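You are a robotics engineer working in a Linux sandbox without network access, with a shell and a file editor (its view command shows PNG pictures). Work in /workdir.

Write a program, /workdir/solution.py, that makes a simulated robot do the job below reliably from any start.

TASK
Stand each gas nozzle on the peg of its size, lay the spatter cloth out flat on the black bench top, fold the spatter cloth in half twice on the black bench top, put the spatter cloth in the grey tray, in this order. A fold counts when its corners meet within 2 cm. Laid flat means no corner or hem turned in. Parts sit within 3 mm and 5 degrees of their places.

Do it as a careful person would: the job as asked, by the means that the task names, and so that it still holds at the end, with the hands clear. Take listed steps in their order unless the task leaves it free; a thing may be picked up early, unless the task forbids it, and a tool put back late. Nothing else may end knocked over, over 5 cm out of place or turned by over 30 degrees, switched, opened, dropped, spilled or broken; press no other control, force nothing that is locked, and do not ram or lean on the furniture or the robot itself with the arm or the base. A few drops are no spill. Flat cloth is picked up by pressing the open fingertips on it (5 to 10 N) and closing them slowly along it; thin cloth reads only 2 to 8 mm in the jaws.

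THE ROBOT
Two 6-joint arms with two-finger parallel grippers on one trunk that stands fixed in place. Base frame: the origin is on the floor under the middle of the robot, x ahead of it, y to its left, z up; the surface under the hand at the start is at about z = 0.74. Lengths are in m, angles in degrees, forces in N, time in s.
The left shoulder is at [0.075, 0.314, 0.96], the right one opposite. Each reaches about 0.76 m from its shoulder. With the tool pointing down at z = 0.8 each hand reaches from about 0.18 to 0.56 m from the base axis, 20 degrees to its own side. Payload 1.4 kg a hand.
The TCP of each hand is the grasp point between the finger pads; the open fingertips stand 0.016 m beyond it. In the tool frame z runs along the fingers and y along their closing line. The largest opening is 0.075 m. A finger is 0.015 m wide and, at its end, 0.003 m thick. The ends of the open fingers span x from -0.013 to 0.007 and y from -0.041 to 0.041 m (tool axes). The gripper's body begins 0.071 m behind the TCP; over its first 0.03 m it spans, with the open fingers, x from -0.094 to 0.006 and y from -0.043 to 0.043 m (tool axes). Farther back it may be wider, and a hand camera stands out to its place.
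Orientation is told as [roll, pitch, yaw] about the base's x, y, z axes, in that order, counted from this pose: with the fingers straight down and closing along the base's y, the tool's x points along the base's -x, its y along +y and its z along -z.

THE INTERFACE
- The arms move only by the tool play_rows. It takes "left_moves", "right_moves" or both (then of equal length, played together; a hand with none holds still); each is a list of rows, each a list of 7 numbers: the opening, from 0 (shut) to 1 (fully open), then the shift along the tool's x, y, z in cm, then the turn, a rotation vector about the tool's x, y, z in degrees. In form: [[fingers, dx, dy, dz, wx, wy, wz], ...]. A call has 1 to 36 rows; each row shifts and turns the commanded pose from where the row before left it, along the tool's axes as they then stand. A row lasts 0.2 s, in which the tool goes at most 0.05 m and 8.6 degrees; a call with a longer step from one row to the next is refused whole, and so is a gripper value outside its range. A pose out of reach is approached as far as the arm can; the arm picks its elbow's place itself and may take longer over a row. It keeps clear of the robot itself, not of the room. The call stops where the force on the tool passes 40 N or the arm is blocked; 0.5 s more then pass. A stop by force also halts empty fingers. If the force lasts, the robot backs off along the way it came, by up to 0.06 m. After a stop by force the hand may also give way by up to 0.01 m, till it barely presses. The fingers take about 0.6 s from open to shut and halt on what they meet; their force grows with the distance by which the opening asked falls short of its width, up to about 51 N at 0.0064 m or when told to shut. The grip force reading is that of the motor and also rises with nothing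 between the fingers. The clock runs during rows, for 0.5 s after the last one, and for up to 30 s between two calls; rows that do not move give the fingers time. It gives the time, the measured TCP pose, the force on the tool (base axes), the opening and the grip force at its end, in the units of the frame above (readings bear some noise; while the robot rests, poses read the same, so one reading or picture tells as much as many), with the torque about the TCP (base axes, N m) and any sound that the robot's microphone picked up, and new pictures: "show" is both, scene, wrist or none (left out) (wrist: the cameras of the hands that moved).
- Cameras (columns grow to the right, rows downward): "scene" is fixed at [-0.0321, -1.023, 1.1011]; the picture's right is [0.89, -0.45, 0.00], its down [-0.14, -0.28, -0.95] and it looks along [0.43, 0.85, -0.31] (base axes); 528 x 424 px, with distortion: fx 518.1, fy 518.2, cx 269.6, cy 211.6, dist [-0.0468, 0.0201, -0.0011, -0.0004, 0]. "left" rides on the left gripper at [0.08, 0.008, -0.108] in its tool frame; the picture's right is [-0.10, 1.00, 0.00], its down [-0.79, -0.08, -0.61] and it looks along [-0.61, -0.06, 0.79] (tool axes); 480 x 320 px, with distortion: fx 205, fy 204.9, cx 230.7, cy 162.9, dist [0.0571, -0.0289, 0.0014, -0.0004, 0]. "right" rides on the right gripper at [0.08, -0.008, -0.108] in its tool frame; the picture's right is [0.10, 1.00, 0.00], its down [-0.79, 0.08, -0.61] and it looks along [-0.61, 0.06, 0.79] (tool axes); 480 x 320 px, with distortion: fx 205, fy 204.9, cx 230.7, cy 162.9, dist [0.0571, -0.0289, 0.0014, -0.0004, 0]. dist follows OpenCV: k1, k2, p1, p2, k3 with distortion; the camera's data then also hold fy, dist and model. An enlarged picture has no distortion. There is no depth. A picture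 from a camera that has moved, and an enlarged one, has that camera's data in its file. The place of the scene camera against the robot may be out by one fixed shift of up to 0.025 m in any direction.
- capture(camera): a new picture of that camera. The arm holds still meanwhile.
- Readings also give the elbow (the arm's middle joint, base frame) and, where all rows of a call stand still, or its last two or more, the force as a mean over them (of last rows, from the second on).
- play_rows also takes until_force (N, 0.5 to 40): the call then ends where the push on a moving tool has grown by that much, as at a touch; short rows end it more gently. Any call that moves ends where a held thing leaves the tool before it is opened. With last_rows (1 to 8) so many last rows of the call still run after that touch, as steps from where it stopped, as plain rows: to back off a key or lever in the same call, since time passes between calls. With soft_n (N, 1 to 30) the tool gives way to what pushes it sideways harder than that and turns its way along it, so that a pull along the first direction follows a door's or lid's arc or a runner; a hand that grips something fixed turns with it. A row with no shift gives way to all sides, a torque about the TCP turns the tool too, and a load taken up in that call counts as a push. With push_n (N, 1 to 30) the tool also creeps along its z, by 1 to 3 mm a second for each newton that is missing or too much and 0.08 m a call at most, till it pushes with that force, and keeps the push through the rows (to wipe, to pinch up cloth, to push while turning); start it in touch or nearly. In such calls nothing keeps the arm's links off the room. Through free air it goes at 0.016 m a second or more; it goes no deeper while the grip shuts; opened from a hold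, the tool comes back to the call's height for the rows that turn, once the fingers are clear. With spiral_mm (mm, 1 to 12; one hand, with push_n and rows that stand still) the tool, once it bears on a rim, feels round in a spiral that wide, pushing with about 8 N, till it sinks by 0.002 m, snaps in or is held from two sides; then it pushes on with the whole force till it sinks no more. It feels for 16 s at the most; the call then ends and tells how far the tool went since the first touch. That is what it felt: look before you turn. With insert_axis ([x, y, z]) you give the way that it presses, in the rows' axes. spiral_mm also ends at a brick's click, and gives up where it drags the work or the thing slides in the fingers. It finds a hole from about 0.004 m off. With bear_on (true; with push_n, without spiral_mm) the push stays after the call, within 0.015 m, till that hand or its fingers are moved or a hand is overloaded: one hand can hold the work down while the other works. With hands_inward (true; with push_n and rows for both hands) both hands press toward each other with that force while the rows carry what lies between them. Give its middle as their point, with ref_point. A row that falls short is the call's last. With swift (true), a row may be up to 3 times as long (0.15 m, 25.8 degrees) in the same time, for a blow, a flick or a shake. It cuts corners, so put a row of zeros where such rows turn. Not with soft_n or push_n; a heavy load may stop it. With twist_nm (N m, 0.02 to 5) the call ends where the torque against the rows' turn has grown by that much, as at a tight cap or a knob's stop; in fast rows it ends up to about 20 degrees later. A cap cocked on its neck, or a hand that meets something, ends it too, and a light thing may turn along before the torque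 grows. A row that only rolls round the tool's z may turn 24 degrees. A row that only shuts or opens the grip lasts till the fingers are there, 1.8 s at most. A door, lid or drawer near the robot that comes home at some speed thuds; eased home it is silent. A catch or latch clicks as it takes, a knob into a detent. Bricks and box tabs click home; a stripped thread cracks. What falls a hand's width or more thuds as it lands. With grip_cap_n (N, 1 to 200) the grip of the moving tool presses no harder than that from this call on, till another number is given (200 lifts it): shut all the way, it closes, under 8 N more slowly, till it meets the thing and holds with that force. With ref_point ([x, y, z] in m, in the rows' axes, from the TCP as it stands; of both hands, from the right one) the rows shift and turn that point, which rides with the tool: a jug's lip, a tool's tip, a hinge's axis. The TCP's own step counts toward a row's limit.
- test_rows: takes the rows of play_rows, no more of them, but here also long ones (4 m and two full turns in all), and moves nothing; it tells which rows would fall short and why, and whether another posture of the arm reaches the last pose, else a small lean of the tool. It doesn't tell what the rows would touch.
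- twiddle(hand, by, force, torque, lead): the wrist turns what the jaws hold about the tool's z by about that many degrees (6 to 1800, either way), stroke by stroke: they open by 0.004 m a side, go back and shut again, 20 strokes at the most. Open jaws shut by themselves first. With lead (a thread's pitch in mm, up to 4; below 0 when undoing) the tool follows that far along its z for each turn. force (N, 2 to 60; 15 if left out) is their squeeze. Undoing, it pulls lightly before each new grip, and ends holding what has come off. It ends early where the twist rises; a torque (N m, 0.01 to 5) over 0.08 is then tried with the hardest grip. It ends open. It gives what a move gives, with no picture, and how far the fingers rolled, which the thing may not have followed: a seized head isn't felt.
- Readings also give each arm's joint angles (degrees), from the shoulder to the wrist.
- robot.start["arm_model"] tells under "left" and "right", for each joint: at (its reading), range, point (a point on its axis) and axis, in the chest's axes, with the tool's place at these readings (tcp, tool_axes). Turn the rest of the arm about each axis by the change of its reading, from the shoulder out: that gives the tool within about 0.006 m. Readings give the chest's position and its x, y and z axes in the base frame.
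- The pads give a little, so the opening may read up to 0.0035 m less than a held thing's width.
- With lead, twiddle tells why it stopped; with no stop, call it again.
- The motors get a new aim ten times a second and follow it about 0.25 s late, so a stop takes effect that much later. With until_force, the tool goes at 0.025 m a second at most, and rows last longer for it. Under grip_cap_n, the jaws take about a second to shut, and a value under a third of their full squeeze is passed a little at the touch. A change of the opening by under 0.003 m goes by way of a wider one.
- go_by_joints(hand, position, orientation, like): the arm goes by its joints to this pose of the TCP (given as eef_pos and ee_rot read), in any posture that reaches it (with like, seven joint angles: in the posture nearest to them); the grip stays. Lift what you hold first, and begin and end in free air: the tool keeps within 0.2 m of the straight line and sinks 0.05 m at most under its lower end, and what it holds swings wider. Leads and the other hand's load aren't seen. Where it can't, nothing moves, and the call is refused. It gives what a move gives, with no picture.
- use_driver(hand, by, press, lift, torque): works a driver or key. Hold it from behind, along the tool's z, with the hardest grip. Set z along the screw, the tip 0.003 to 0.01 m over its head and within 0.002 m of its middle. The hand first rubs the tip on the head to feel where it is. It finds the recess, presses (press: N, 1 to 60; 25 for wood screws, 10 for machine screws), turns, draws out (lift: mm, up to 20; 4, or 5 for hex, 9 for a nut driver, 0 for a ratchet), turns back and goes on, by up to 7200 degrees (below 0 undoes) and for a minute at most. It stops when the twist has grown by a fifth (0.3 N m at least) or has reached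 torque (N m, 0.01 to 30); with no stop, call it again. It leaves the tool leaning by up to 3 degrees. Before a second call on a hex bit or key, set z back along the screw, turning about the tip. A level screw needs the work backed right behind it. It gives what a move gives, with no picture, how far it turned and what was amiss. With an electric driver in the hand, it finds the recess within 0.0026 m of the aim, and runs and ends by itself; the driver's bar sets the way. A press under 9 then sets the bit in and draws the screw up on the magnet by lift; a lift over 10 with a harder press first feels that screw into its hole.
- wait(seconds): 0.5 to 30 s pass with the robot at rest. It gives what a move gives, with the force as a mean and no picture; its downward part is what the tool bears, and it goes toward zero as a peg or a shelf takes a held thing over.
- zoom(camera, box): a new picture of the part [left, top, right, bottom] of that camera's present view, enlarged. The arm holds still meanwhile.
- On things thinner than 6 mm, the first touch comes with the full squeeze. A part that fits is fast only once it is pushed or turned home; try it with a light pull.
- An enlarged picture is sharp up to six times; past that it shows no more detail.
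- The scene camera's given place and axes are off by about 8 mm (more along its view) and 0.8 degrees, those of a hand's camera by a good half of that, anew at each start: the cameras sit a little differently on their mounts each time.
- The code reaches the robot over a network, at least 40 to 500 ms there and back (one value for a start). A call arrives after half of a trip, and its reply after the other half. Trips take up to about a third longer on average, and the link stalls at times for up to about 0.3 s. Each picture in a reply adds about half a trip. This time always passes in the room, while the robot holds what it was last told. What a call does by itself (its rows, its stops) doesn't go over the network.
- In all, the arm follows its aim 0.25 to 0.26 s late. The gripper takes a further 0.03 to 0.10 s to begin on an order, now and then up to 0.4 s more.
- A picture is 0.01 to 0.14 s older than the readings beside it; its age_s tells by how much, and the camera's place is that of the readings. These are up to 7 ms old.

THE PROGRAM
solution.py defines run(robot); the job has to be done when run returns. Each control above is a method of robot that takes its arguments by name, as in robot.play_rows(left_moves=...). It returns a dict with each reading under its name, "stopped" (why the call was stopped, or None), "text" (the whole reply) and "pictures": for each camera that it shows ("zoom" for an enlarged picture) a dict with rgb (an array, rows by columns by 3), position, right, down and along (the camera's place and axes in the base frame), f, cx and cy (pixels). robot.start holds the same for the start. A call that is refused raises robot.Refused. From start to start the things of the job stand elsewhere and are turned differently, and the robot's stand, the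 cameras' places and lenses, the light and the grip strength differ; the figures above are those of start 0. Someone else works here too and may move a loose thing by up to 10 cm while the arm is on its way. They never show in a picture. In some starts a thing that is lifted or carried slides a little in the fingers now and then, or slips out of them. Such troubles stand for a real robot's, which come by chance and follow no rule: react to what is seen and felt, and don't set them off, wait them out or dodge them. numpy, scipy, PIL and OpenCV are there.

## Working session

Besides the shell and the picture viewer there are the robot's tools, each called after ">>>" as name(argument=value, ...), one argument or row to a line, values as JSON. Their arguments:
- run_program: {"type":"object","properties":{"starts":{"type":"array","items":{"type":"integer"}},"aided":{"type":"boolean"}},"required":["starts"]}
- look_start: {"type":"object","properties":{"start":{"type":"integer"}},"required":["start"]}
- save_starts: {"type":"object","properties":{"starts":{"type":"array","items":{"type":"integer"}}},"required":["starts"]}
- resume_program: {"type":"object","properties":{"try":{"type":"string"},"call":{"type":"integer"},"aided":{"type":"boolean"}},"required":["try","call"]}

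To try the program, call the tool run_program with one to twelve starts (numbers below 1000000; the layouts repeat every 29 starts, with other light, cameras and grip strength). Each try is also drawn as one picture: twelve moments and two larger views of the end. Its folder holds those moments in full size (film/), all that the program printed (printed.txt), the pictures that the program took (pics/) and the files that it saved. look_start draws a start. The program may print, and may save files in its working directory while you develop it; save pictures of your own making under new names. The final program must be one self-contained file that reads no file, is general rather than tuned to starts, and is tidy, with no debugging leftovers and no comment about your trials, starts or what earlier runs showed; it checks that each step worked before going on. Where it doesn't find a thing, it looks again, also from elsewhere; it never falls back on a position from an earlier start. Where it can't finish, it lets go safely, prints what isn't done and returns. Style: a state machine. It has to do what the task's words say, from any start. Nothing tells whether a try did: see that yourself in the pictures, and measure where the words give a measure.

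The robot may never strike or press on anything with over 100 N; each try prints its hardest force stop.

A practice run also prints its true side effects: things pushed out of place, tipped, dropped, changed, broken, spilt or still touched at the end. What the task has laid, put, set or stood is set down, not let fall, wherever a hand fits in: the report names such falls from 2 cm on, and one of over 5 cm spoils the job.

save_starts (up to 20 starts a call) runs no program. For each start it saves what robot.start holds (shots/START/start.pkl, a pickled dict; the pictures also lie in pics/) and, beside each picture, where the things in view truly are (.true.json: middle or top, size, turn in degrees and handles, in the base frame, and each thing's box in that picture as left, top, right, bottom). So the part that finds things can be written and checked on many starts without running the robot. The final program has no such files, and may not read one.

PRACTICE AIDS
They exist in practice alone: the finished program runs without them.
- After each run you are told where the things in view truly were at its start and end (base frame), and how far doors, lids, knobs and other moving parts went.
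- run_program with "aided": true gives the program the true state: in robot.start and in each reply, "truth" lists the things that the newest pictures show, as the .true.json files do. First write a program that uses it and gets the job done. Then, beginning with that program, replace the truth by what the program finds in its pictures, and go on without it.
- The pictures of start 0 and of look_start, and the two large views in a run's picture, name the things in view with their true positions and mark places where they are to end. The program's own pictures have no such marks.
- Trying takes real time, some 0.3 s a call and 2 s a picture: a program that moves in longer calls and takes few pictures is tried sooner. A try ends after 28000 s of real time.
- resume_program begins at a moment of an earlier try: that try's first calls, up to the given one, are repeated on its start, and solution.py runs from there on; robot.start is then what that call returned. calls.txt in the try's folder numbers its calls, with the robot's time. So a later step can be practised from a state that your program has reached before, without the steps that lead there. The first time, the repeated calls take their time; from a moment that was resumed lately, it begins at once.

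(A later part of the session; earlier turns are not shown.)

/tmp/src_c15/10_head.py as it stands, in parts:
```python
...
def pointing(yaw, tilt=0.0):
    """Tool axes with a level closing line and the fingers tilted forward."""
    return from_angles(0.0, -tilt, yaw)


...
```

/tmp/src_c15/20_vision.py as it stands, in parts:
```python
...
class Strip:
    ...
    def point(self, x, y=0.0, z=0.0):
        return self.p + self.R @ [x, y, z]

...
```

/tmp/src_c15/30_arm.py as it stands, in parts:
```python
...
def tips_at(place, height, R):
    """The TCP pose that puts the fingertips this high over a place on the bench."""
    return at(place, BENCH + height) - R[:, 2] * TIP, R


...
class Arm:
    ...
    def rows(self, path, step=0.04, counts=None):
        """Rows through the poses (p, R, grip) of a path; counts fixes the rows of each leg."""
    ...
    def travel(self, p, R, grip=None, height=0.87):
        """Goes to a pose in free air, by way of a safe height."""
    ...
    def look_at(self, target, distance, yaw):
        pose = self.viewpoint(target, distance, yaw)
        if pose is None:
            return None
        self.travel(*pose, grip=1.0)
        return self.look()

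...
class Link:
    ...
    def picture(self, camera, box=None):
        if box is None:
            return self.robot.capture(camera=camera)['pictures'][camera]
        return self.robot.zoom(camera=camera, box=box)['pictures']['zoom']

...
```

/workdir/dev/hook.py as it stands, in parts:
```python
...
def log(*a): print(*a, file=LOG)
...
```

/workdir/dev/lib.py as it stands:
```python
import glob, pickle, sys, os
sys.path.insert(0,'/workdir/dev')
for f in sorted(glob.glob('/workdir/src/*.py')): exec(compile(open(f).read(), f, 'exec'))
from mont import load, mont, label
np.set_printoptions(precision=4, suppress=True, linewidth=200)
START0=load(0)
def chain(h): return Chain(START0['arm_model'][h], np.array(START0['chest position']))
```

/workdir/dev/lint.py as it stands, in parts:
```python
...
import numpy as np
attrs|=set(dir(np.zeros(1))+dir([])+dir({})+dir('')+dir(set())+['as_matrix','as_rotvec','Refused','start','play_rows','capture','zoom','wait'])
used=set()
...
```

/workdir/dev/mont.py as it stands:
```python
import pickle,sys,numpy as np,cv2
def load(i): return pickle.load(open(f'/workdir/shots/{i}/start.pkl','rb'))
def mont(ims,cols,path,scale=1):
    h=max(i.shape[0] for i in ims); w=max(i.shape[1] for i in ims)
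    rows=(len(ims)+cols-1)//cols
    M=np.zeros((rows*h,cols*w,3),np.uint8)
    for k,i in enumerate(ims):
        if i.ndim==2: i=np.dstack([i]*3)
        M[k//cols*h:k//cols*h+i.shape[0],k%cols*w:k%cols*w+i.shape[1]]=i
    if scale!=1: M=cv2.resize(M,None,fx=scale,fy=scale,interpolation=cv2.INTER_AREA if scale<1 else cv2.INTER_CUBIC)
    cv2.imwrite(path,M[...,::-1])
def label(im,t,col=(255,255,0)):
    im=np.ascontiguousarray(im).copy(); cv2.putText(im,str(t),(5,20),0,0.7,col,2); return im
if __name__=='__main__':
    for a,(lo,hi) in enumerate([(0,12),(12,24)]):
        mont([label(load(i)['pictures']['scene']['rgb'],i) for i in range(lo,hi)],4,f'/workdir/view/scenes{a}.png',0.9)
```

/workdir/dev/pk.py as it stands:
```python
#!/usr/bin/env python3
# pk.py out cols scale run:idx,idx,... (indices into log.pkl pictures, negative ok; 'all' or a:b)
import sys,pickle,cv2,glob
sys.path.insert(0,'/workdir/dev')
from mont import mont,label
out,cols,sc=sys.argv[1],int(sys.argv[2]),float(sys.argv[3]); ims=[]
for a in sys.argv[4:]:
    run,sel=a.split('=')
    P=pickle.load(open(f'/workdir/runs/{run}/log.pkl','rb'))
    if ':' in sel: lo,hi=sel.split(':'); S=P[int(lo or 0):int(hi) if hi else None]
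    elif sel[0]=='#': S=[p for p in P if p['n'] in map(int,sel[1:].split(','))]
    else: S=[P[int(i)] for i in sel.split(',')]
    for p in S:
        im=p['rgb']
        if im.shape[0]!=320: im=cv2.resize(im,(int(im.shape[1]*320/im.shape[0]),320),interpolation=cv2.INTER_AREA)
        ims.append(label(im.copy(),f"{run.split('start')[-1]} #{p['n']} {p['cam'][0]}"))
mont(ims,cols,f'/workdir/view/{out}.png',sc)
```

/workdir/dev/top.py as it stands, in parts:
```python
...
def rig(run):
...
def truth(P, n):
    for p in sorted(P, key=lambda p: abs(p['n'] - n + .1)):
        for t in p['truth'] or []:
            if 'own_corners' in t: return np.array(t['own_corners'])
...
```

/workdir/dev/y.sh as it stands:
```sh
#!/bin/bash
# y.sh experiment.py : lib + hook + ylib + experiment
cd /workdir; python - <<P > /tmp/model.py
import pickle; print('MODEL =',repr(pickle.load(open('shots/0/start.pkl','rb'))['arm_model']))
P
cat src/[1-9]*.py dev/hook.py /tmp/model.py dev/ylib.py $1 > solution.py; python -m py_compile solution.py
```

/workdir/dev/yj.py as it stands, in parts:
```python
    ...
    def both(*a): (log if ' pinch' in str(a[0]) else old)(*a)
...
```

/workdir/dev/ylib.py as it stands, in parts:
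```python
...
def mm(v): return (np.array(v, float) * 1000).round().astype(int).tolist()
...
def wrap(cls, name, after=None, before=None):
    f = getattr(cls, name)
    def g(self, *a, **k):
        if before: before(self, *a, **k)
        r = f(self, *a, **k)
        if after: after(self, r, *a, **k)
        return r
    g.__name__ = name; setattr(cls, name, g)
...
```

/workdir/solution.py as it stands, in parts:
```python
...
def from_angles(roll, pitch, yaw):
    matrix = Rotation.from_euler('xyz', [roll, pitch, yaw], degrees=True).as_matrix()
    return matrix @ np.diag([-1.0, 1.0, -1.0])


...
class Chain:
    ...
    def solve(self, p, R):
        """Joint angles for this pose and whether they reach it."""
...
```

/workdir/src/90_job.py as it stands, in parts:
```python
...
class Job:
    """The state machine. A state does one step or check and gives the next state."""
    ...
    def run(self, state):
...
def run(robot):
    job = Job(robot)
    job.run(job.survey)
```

View /workdir/view/a.png

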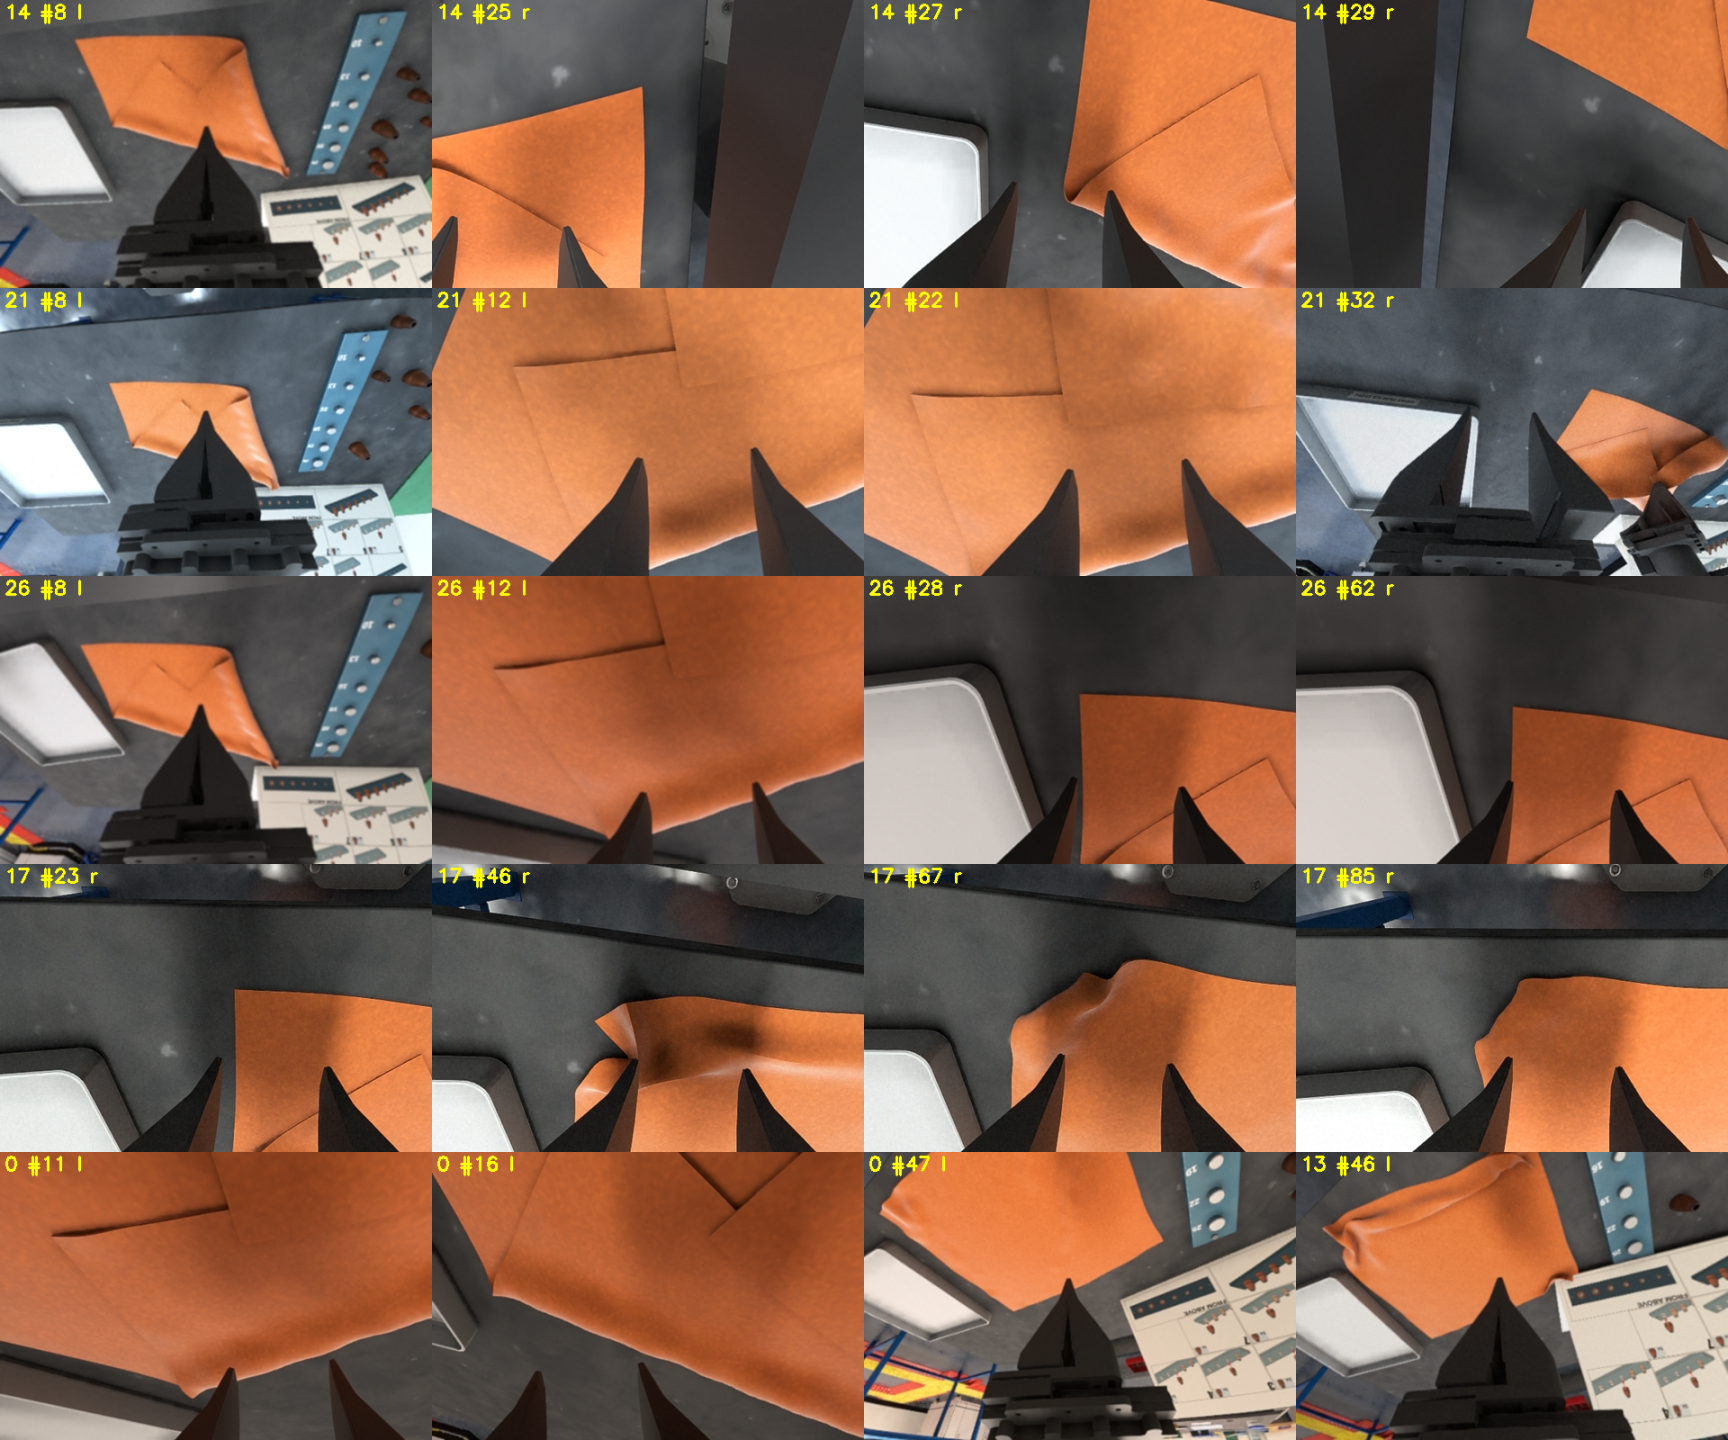

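```bash
cd /workdir; sed 's/play_rows //; s/_moves//g' runs/082_start26/log.txt | grep -a -A22 '^#28 ' | cut -c1-130; echo; sed 's/play_rows //; s/_moves//g' runs/082_start21/log.txt | grep -a -A26 '^#12 ' | cut -c1-130; for s in 0 1 2 3 5 6 10 13 17; do echo -n "$s "; grep -a 'pinch \[(.r' runs/082_start$s/log.txt | head -1 | tr '\n' ' '; n=$(grep -a 'pinch \[(.r' runs/082_start$s/log.txt | head -1 | cut -d' ' -f1); grep -a "^$n t=" runs/082_start$s/log.txt | cut -d'|' -f2 | cut -c1-50; done
```

```text
#28 t=51.6 zoom {'camera': 'right', 'box': [56, 0, 349, 195]}
#29 t=53.4 {'right': 2} | r [0.243, -0.271, 0.8012] [-0.9, -3.4, 3.8] F[-0.1, -0.7, 1.7] w0.0456 0.0
#30 t=54.8 {'right': 3} | r [0.2418, -0.272, 0.7695] [-0.9, -3.3, 4.7] F[-0.3, 0.7, 1.4] w0.0456 0.2
#31 t=55.9 {'right': 1} | r [0.2394, -0.2723, 0.7684] [-1.1, -2.6, 4.8] F[-0.8, 0.1, 0.7] w0.0456 0.0
#32 t=59.1 {'right': 12} | r [0.2426, -0.2721, 0.7589] [-1.1, -2.9, 4.6] F[0.5, -0.5, -0.2] w0.0456 0.0
#33 t=60.5 {'right': 3} | r [0.2425, -0.2721, 0.7589] [-1.1, -2.9, 4.6] F[-0.1, 0.5, 0.8] w0.0456 0.1
#34 t=62.0 {'right': 3} | r [0.2425, -0.2721, 0.7588] [-1.1, -2.9, 4.6] F[0.9, -0.2, 0.4] w0.0456 0.1
#35 t=63.4 {'right': 3} | r [0.2424, -0.2721, 0.7588] [-1.1, -2.9, 4.6] F[1.1, 0.3, 0.2] w0.0456 0.1
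#36 t=64.8 {'right': 3} | r [0.2424, -0.2721, 0.7588] [-1.1, -2.9, 4.6] F[1.3, 1.5, 1.0] w0.0456 0.0
#37 t=66.3 {'right': 3} | r [0.2423, -0.2722, 0.7588] [-1.1, -2.9, 4.6] F[-0.4, 0.8, 1.2] w0.0456 0.0
#38 t=67.7 {'right': 3} | r [0.2423, -0.2722, 0.7588] [-1.1, -2.9, 4.6] F[-0.1, -0.2, 0.6] w0.0456 0.2
#39 t=69.1 {'right': 3} | r [0.2423, -0.2722, 0.7588] [-1.1, -2.9, 4.6] F[-0.2, 1.0, 0.9] w0.0456 0.1
#40 t=73.2 {'right': 13} | r [0.2415, -0.2727, 0.7587] [-1.1, -2.7, 4.5] F[-0.5, -0.1, -0.1] w0.0 41.3
#41 t=74.6 {'right': 3} | r [0.2411, -0.2728, 0.761] [-1.1, -2.2, 4.5] F[-1.0, -0.2, -1.2] w0.0 41.8
#41 pinch [('r', 0.0)]
   tips off [[-1, -1, 4]]
#42 t=77.2 {'right': 5} | r [0.2424, -0.2727, 0.7628] [-1.1, -2.4, 4.5] F[-0.7, -0.1, -0.7] w0.0449 0.1
#43 t=78.7 {'right': 3} | r [0.2394, -0.2736, 0.8003] [-1.2, -2.0, 4.5] F[-0.3, 0.2, -0.9] w0.0449 0.1
#44 t=79.7 {'right': 1} | r [0.2408, -0.2726, 0.8313] [-1.1, -3.1, 4.6] F[-1.1, -0.2, -1.0] w0.0449 0.1
#45 t=79.7 zoom {'camera': 'right', 'box': [54, 0, 346, 194]}
#46 t=81.5 {'right': 2} | r [0.2452, -0.2729, 0.8018] [-1.0, -4.1, 4.3] F[-0.1, -0.3, 1.4] w0.0449 0.0
#47 t=83.0 {'right': 3} | r [0.2399, -0.2726, 0.7715] [-1.0, -3.0, 4.2] F[-0.8, -0.3, -0.3] w0.0449 0.3
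#48 t=84.0 {'right': 1} | r [0.2383, -0.2719, 0.7697] [-1.2, -2.6, 4.4] F[-1.4, -0.5, 0.2] w0.0449 0.1

#12 t=16.4 zoom {'camera': 'left', 'box': [73, 39, 326, 208]}
#13 t=18.6 {'left': 2} | l [0.4927, 0.1315, 0.799] [2.3, -0.3, -45.3] F[4.4, -3.1, -0.3] w0.0448 0.1
#14 t=19.7 {'left': 2} | l [0.5016, 0.1319, 0.7878] [2.8, -2.1, -44.8] F[-0.8, 0.4, 1.2] w0.0448 0.1
#15 t=20.8 {'left': 2} | l [0.4934, 0.1363, 0.7711] [2.2, -0.4, -44.8] F[-0.1, 0.1, -0.4] w0.0448 0.0
#16 t=23.9 {'left': 12} | l [0.4905, 0.1359, 0.7588] [1.6, 0.2, -44.9] F[-2.1, 0.4, 7.3] w0.0448 0.0
#17 t=27.6 {'left': 12} | l [0.4905, 0.1363, 0.7586] [1.5, 0.3, -44.8] F[-2.3, 0.9, 8.4] w0.0 45.5
#18 t=28.9 {'left': 3} | l [0.491, 0.1377, 0.7607] [1.7, 0.3, -44.8] F[0.0, -0.2, 2.6] w0.0 45.4
#18 pinch [('l', 0.0)]
   tips off [[-3, 2, 1]]
#19 t=36.4 {'left': 5} | l [0.4926, 0.1381, 0.7608] [2.1, 0.2, -44.8] F[0.6, -0.9, 2.8] w0.0454 0.2
#20 t=37.8 {'left': 3} | l [0.4872, 0.1405, 0.789] [1.6, 1.4, -44.8] F[-0.6, -0.4, -1.2] w0.0454 0.0
#21 t=38.9 {'left': 2} | l [0.4943, 0.1354, 0.8329] [2.2, -0.3, -45.0] F[2.4, -0.5, -1.7] w0.0454 0.1
#22 t=38.9 zoom {'camera': 'left', 'box': [72, 31, 328, 202]}
#23 t=40.9 {'left': 2} | l [0.4898, 0.1332, 0.809] [1.8, -0.9, -41.1] F[0.8, -1.1, 0.6] w0.0454 0.0
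#24 t=42.3 {'left': 3} | l [0.491, 0.1322, 0.7858] [1.9, -2.3, -41.0] F[1.4, -0.8, 0.3] w0.0454 0.0
#25 t=43.2 {'left': 1} | l [0.4833, 0.1341, 0.7686] [1.2, 0.4, -41.0] F[-4.1, 2.4, 0.9] w0.0454 0.2
#26 t=46.3 {'left': 12} | l [0.4902, 0.1322, 0.759] [1.3, -0.7, -40.7] F[0.2, 0.9, 8.5] w0.0454 0.0
#27 t=47.6 {'left': 3} | l [0.4902, 0.1323, 0.759] [1.4, -0.6, -40.7] F[-1.1, -0.1, 8.4] w0.0454 0.0
#28 t=51.3 {'left': 13} | l [0.4919, 0.1345, 0.7588] [2.3, -0.6, -40.7] F[1.9, -0.6, 9.5] w0.0061 35.0
#29 t=53.1 {'left': 3} | l [0.492, 0.1353, 0.761] [2.4, -0.5, -40.8] F[-0.6, 1.2, 1.5] w0.0049 58.5
#29 pinch [('l', 4.9)]
   tips off [[4, 2, 1]]
#30 t=53.1 capture {'camera': 'right'}
#31 t=55.1 {'left': 5} | l [0.5106, 0.1549, 0.8144] [2.6, -1.2, -40.7] F[-2.9, 0.8, 0.2] w0.0049 59.1
#32 t=55.1 capture {'camera': 'right'}
#33 t=57.1 {'left': 5} | l [0.4917, 0.1396, 0.7725] [2.1, 0.0, -41.1] F[-1.8, -0.5, 1.3] w0.0049 59.0
#34 t=59.2 {'left': 5} | l [0.4924, 0.1388, 0.7714] [2.2, -0.3, -40.7] F[0.7, 0.2, 1.4] w0.045 0.0
0 #35 pinch [('r', 2.4)]  r [0.3857, -0.2463, 0.7572] [-0.4, 0.4, 3.0] F[-0
1 #31 pinch [('r', 2.2)]  r [0.3114, -0.1472, 0.7575] [0.1, -0.7, 10.9] F[0
2 #29 pinch [('r', 2.5)]  r [0.3005, -0.2075, 0.758] [0.1, 0.3, 9.9] F[1.0,
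3 #32 pinch [('r', 2.4)]  r [0.395, -0.1098, 0.7579] [1.4, -0.3, 16.2] F[0.
5 #33 pinch [('r', 2.7)]  r [0.317, -0.2128, 0.7571] [-0.7, -0.5, -0.1] F[0
6 #38 pinch [('r', 2.3)]  r [0.2906, -0.0765, 0.7583] [1.4, -1.5, -1.3] F[0
10 #35 pinch [('r', 2.3)]  r [0.2801, -0.2024, 0.7572] [-1.2, 1.3, -1.9] F[1
13 #34 pinch [('r', 2.7)]  r [0.3404, -0.0612, 0.7591] [0.4, 1.1, -0.3] F[0.
17 #31 pinch [('r', 2.3)]  r [0.2584, -0.2122, 0.7571] [-1.0, -1.0, -2.4] F[
```

```bash
cd /workdir; for r in 070 071 072 073 074 075 076 077 078 079 080; do f=$(ls -d runs/${r}_* | head -1); echo "$r $(ls -d runs/${r}_* | wc -l) $(grep -a -m1 'FLAPS\? = ' $f/solution.py | cut -c1-120) $(for d in runs/${r}_*; do grep -a -m1 -o "pinch \[('l', [0-9.]*)\]" $d/log.txt 2>/dev/null | grep -o '[0-9]\.[0-9]'; done | tr '\n' ' ')"; done; cat > /tmp/t2.py <<'E'
import sys; sys.argv=['x']; __name__='t'
exec(open('/workdir/dev/top.py').read())
P,view,arms,strip=rig('082_start26'); c=arms['right'].chain
j,ok=c.solve(np.array([.2425,-.2721,.7588]),from_angles(-1.1,-2.9,4.6)); print(ok,np.degrees(j).round(),np.degrees(c.low).round(),np.degrees(c.high).round())
E
python /tmp/t2.py; grep -a -A3 "^ *33 \|^33\b" runs/082_start26/calls.txt | cut -c1-300 | head -5; python dev/pk.py a 3 1.0 '082_start26=#25,28' '082_start17=#20'; ls runs/082_start26/film | head -20 | tr '\n' ' '
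```

```text
070 1     FLAP = FlapPinch(0.045, 0.031, 0.011, layers=2) 
071 1     FLAP = FlapPinch(0.045, 0.031, 0.011, layers=2) 2.2 
072 1     FLAP = FlapPinch(0.045, 0.031, 0.011, layers=2) 2.4 
073 1     FLAP = FlapPinch(0.045, 0.031, 0.011, layers=2) 3.1 
074 1     FLAP = FlapPinch(0.045, 0.031, 0.011, layers=2) 
075 1     FLAP = FlapPinch(0.045, 0.031, 0.011, layers=2) 
076 12     FLAP = FlapPinch(0.045, 0.031, 0.011, layers=2) 2.2 2.3 2.2 2.0 2.0 2.5 2.4 2.0 1.9 2.7 2.3 2.4 
077 1     FLAP = FlapPinch(0.045, 0.031, 0.011, layers=2) 
078 1     FLAP = FlapPinch(0.045, 0.031, 0.011, layers=2) 
079 12     FLAP = FlapPinch(0.045, 0.031, 0.011, layers=2) 2.2 2.3 2.2 2.3 2.0 2.2 3.2 2.0 2.1 2.2 2.7 2.3 
080 12     FLAP = FlapPinch(0.045, 0.034, 0.014, force=6.5, top=0.003) 2.2 2.1 2.3 2.3 2.3 2.8 2.2 2.5 2.2 2.7 3.0 
True [  9.  14. 148.  15.  91.   4.] [-148.  -88.    2.  -88.    2. -118.] [173. 118. 175.  88. 178. 118.]
33 60.5 s play_rows
34 62.0 s play_rows
35 63.4 s play_rows
36 64.8 s play_rows
00_0s.png 01_19s.png 02_61s.png 03_84s.png 04_122s.png 05_151s.png 06_215s.png 07_267s.png 08_373s.png 09_464s.png 10_594s.png 11_609s.png 
```

```bash
cd /workdir; cat dev/hook.py | head -60; ls runs/*_start14/printed.txt | head -3; grep -l test_rows dev/*.py | head; cat src/50_survey.py | head -80
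```

```text
# ================================================================ dev hook
import pickle, time, sys, traceback, os
np.set_printoptions(precision=4, suppress=True, linewidth=200)
LOG = open('log.txt', 'w', buffering=1)
T0 = time.time()
MODEL = None
def log(*a): print(*a, file=LOG)
def both(*a): log(*a); print(*a, flush=True)
class Spy:
    def __init__(s, robot):
        s.robot, s.Refused = robot, robot.Refused
        s.start = dict(robot.start); s.n = 0; s.pics = []; s.last = s.start
        s.truth = {}; s.note(s.start)
        if 'arm_model' not in s.start:
            s.start['arm_model'] = MODEL
    def note(s, r):
        for t in r.get('truth') or []:
            s.truth[t['name'] + (' floor' if t['name'] == 'grey tray' and 'top' in t else '')] = t
    def thing(s, n):
        for k, t in s.truth.items():
            if k.startswith(n): return t
    def __getattr__(s, name):
        f = getattr(s.robot, name)
        def call(**kw):
            r = f(**kw); s.n += 1; s.note(r)
            if 'time_s' in r: s.last = r
            opt = {k: (len(v) if k.endswith('moves') else v) for k, v in kw.items()}
            txt = ''
            if name in ('play_rows', 'wait', 'go_by_joints'):
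                for h in ('left', 'right'):
                    if h + '_moves' in kw or name == 'wait' or kw.get('hand') == h:
                        txt += f" | {h[0]} {r[h+'_eef_pos']} {r[h+'_ee_rot']} F{r[h+'_ft_force']} w{r[h+'_gripper_width']} {r[h+'_finger_force']}"
                x = {k: v for k, v in r.items() if not k.startswith(('left_', 'right_', 'chest', 'time_s', 'text', 'truth', 'pictures')) and v and 'joints allow' not in k}
                if x: txt += f' {x}'
            log(f"#{s.n} t={s.last.get('time_s')} {name} {opt}{txt}")
            for cam, p in (r.get('pictures') or {}).items():
                s.pics.append(dict(p, n=s.n, cam=kw.get('camera', cam), box=kw.get('box'), truth=r.get('truth'),
                                   state={k: v for k, v in s.last.items() if k not in ('pictures', 'text', 'arm_model', 'truth')}))
            return r
        return call
    def save(s):
        pickle.dump(s.pics, open('log.pkl', 'wb'))
def draw_strip(view, strip, name):
    im = cv2.resize(view.rgb, None, fx=2, fy=2, interpolation=cv2.INTER_CUBIC)
    for body in [PLATE_BODY] + PEG_HEADS:
        pts, _ = outline(view, body, view.R.T @ strip.R, view.R.T @ (strip.p - view.p), 4)
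        if len(pts):
            for u in view.pixels(pts @ strip.R.T + strip.p): cv2.circle(im, tuple(int(a) for a in np.clip(u * 2 + .5, -9, 9999)), 1, (255, 0, 255), -1)
    im[cv2.resize(view.hidden, None, fx=2, fy=2) > 0] //= 2
    cv2.imwrite(name, im[..., ::-1])
runs/010_start14/printed.txt
runs/011_start14/printed.txt
runs/012_start14/printed.txt
dev/x15.py
dev/x4.py


# ---------------------------------------------------------------- the survey

class Survey:
    """Finds the peg strip and learns from it how the hands lie against their readings."""

    FIRST_LOOKS = [(0.33, 0.22, 75), (0.33, 0.40, -75), (0.33, 0.05, 75), (0.40, 0.30, 0),
                   (0.25, 0.45, 0), (0.30, -0.05, 0)]
    # along and across the strip, the camera's distance, the hand's yaw
    LEFT_LOOKS = [(0.0, 0.06, 0.3, 70), (-0.03, 0.08, 0.27, -75), (0.05, 0.0, 0.24, -10),
                  (-0.08, -0.02, 0.22, -40)]
    # the hand's place against the strip's near end, its height and its yaw
    RIGHT_LOOKS = [(0.08, -0.2, 0.93, 75), (0.02, -0.13, 0.86, 20), (0.12, -0.1, 0.88, 45),
                   (0.04, -0.17, 0.92, -30)]

    def __init__(self, left, right):
        self.left, self.right = left, right
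        self.calibration, self.views = None, []

    @property
    def strip(self):
        return self.calibration.strip

    def make(self):
        self.right.park()
        self.views = [self.find_strip()]
        for x, y, distance, yaw in self.LEFT_LOOKS:
            self.take(self.left.look_at(self.strip.point(x, y), distance, yaw))
        self.left.park()
        for x, y, z, yaw in self.RIGHT_LOOKS:
            p = at(self.strip.point(-PLATE[0] / 2) + [x, y, 0], z)
            self.take(self.right.look_from(p, yaw))
        return self.refine()

    def find_strip(self):
        for x, y, yaw in self.FIRST_LOOKS:
            view = self.left.look_from([x, y, 0.97], yaw)
            rough = spot_strip(view)
            if rough is None:
                continue
            ways = [Strip(*rough.pose[:2], rough.pose[2] + half) for half in (0, np.pi)]
            fit, strip = max(((way.search(view, (0.012, 0.04)), way) for way in ways),
                             key=lambda pair: pair[0].hits)
            if fit.share > 0.5 and fit.hits > 60:
                self.calibration = Calibration([self.left, self.right], strip)
                self.calibration.add(view, fit)
                return view
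        raise Trouble('the peg strip is not to be seen')

    def take(self, view):
        if view is not None:
            self.views.append(view)
            self.learn(view, (0.008, 0.04))

    def learn(self, view, sigma):
        fit = self.strip.search(view.arm.placed(view), sigma)
        if fit.share > 0.5 and fit.hits > 40:
            self.calibration.add(view, fit)
            return True
        return False

    def refine(self):
        """Goes through all views again with the cameras' mounts measured."""
        arms = [self.left, self.right]
        for arm in arms:
            arm.find_fingers([view for view in self.views if view.arm is arm])
        self.calibration = Calibration(arms, self.strip)
        found = [self.strip.search(view.arm.placed(view), (0.006, 0.02)) for view in self.views]
        good = [(view, fit) for view, fit in zip(self.views, found)
                if fit.share > 0.5 and fit.hits > 40]
        self.calibration.add_all(good)
        return all(sum(view.arm is arm for view, _ in good) >= 2 for arm in arms)
```

```bash
cd /workdir; cat dev/x15.py | head -30; python - <<'E'
import pickle
P=pickle.load(open('/workdir/runs/082_start26/log.pkl','rb'))
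for t in P[0]['truth'][:9]: print({k:v for k,v in t.items() if k!='box'})
E
```

```text
def go(x):
    L, R = x.L, x.R; H = Hands(L, R)
    for s in (1, -1):
        H.follow([[tips_at([.35, .25], .15, pointing(-45 * s)), tips_at([.35, -.25], .15, pointing(45 * s))], [tips_at([.35, .2], .15, pointing(-90 * s, 20 * s)), tips_at([.35, -.2], .15, pointing(90 * s, 20 * s))]], .5, .045)
        first = True
        for xx, y0 in ((.24, 0), (.28, 0), (.24, -.2), (.28, -.2), (.24, .08), (.45, 0), (.45, -.2)):
            out = []
            for t in (10, 15, 20, 25, 30, 35):
                goals = [tips_at([xx, y0 + .07], .002, pointing(-90 * s, t * s)), tips_at([xx, y0 - .07], .002, pointing(90 * s, t * s))]
                rows = {f'{a.name}_moves': [[float(v) for v in r] for r in a.rows([(*g, .5)], counts=[8])] for a, g in zip((L, R), goals)}
                r = x.spy.test_rows(**rows); log(r['text'])
                txt = r['text']
                out.append('ok' if 'short' not in txt or 'none' in txt.lower()[:40] else txt[:0] + ('L' if 'left' in txt else '') + ('R' if 'right' in txt else ''))
                if first: both(txt[:400]); first = False
            both(s, xx, y0, out)
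        H.follow([[tips_at([.35, .25], .15, pointing(0)), tips_at([.35, -.25], .15, pointing(0))]], .5, .045)
{'name': 'ten millimetre gas nozzle', 'centre': [0.401, 0.4, 0.756], 'size': [0.017, 0.017, 0.033], 'yaw': -73.0, 'tilt': 0, 'foot_top_z': [0.74, 0.773]}
{'name': 'thirteen millimetre gas nozzle', 'centre': [0.32, 0.406, 0.758], 'size': [0.02, 0.02, 0.036], 'yaw': 57.0, 'tilt': 0, 'foot_top_z': [0.74, 0.776]}
{'name': 'sixteen millimetre gas nozzle', 'centre': [0.377, 0.469, 0.759], 'size': [0.023, 0.023, 0.038], 'yaw': 83.0, 'tilt': 0, 'foot_top_z': [0.74, 0.778]}
{'name': 'nineteen millimetre gas nozzle', 'centre': [0.273, 0.432, 0.761], 'size': [0.026, 0.026, 0.041], 'yaw': -87.0, 'tilt': 0, 'foot_top_z': [0.74, 0.781]}
{'name': 'twenty-two millimetre gas nozzle', 'centre': [0.229, 0.371, 0.762], 'size': [0.029, 0.029, 0.044], 'yaw': 40.0, 'tilt': 0, 'foot_top_z': [0.74, 0.784]}
{'name': 'twenty-five millimetre gas nozzle', 'centre': [0.28, 0.31, 0.763], 'size': [0.032, 0.032, 0.046], 'yaw': -149.0, 'tilt': 0, 'foot_top_z': [0.74, 0.786]}
{'name': 'spatter cloth', 'centre': [0.391, -0.102, 0.745], 'corners': [[0.384, -0.308, 0.746], [0.587, 0.092, 0.765], [0.562, 0.095, 0.753], [0.232, -0.305, 0.741]], 'top_z': 0.767, 'own_corners': [[0.352, -0.128, 0.744], [0.232, -0.305, 0.741], [0.271, -0.177, 0.742], [0.587, 0.092, 0.765]], 'lies_open': 0.51}
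{'name': 'black bench top', 'top': [0.5, -0.08, 0.74], 'size': [1.18, 0.68], 'yaw': -90.0}
{'name': 'grey tray', 'top': [0.376, -0.462, 0.744], 'size': [0.254, 0.274], 'yaw': -82.0}
```

```bash
cd /workdir; cat > dev/y24.py <<'E'
def go(y):
    J = Job(y.spy); y.L, y.R, y.link = J.left, J.right, J.left.link
    wrap(Job, 'free_hands', before=lambda j: log(f'#{y.spy.n} FREE', traceback.format_exc()))
    def saved(j, r):
        pickle.dump((y.L.offsets, y.L.shift, y.R.offsets, y.R.shift, j.nozzles.strip.pose), open('cal.pkl', 'wb'))
    wrap(Job, 'survey', saved)
    wrap(NozzleWork, 'seat', before=lambda w, n, *a: log(f'#{y.spy.n} SEAT', n.size))
    wrap(NozzleWork, 'stand_up', before=lambda w, n: both(f'#{y.spy.n} STAND_UP', n.size))
    def find_tray(j): y.link.picture('scene'); y.L.look_at(j.nozzles.strip.point(0, .03), .3, 70)
    Job.find_tray = find_tray
    J = Job(y.spy); y.L, y.R, y.link = J.left, J.right, J.left.link
    if y.k == 26:
        a = y.R; a.travel(np.array([.33, -.27, .86]), pointing(0))
        for yy, tilt, yaw in [(v, 0, 0) for v in (-.4, -.35, -.3, -.27, -.24, -.2, -.1)] + [(-.27, t, 0) for t in (-15, -8, 10)] + [(-.27, 0, w) for w in (-30, 30)]:
            out = []
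            for xx in (.2, .22, .24, .26, .28):
                r = y.spy.test_rows(right_moves=[[float(v) for v in r] for r in a.rows([(*tips_at([xx, yy], -.004, pointing(yaw, tilt)), .6)], counts=[6])])
                log(yy, xx, r['text']); out.append('x' if 'would fall short' in r['text'] or 'row ' in r['text'] else 'o')
            log('PROBE', yy, tilt, yaw, ''.join(out))
    J.run(J.survey)
    both(f'#{y.spy.n} done', J.done, [(t['tilt'], mm(t['foot_top_z'][0] - .74)) for k, t in y.spy.truth.items() if 'gas nozzle' in k])
E
dev/y.sh dev/y24.py
```

```text
(no output)
```

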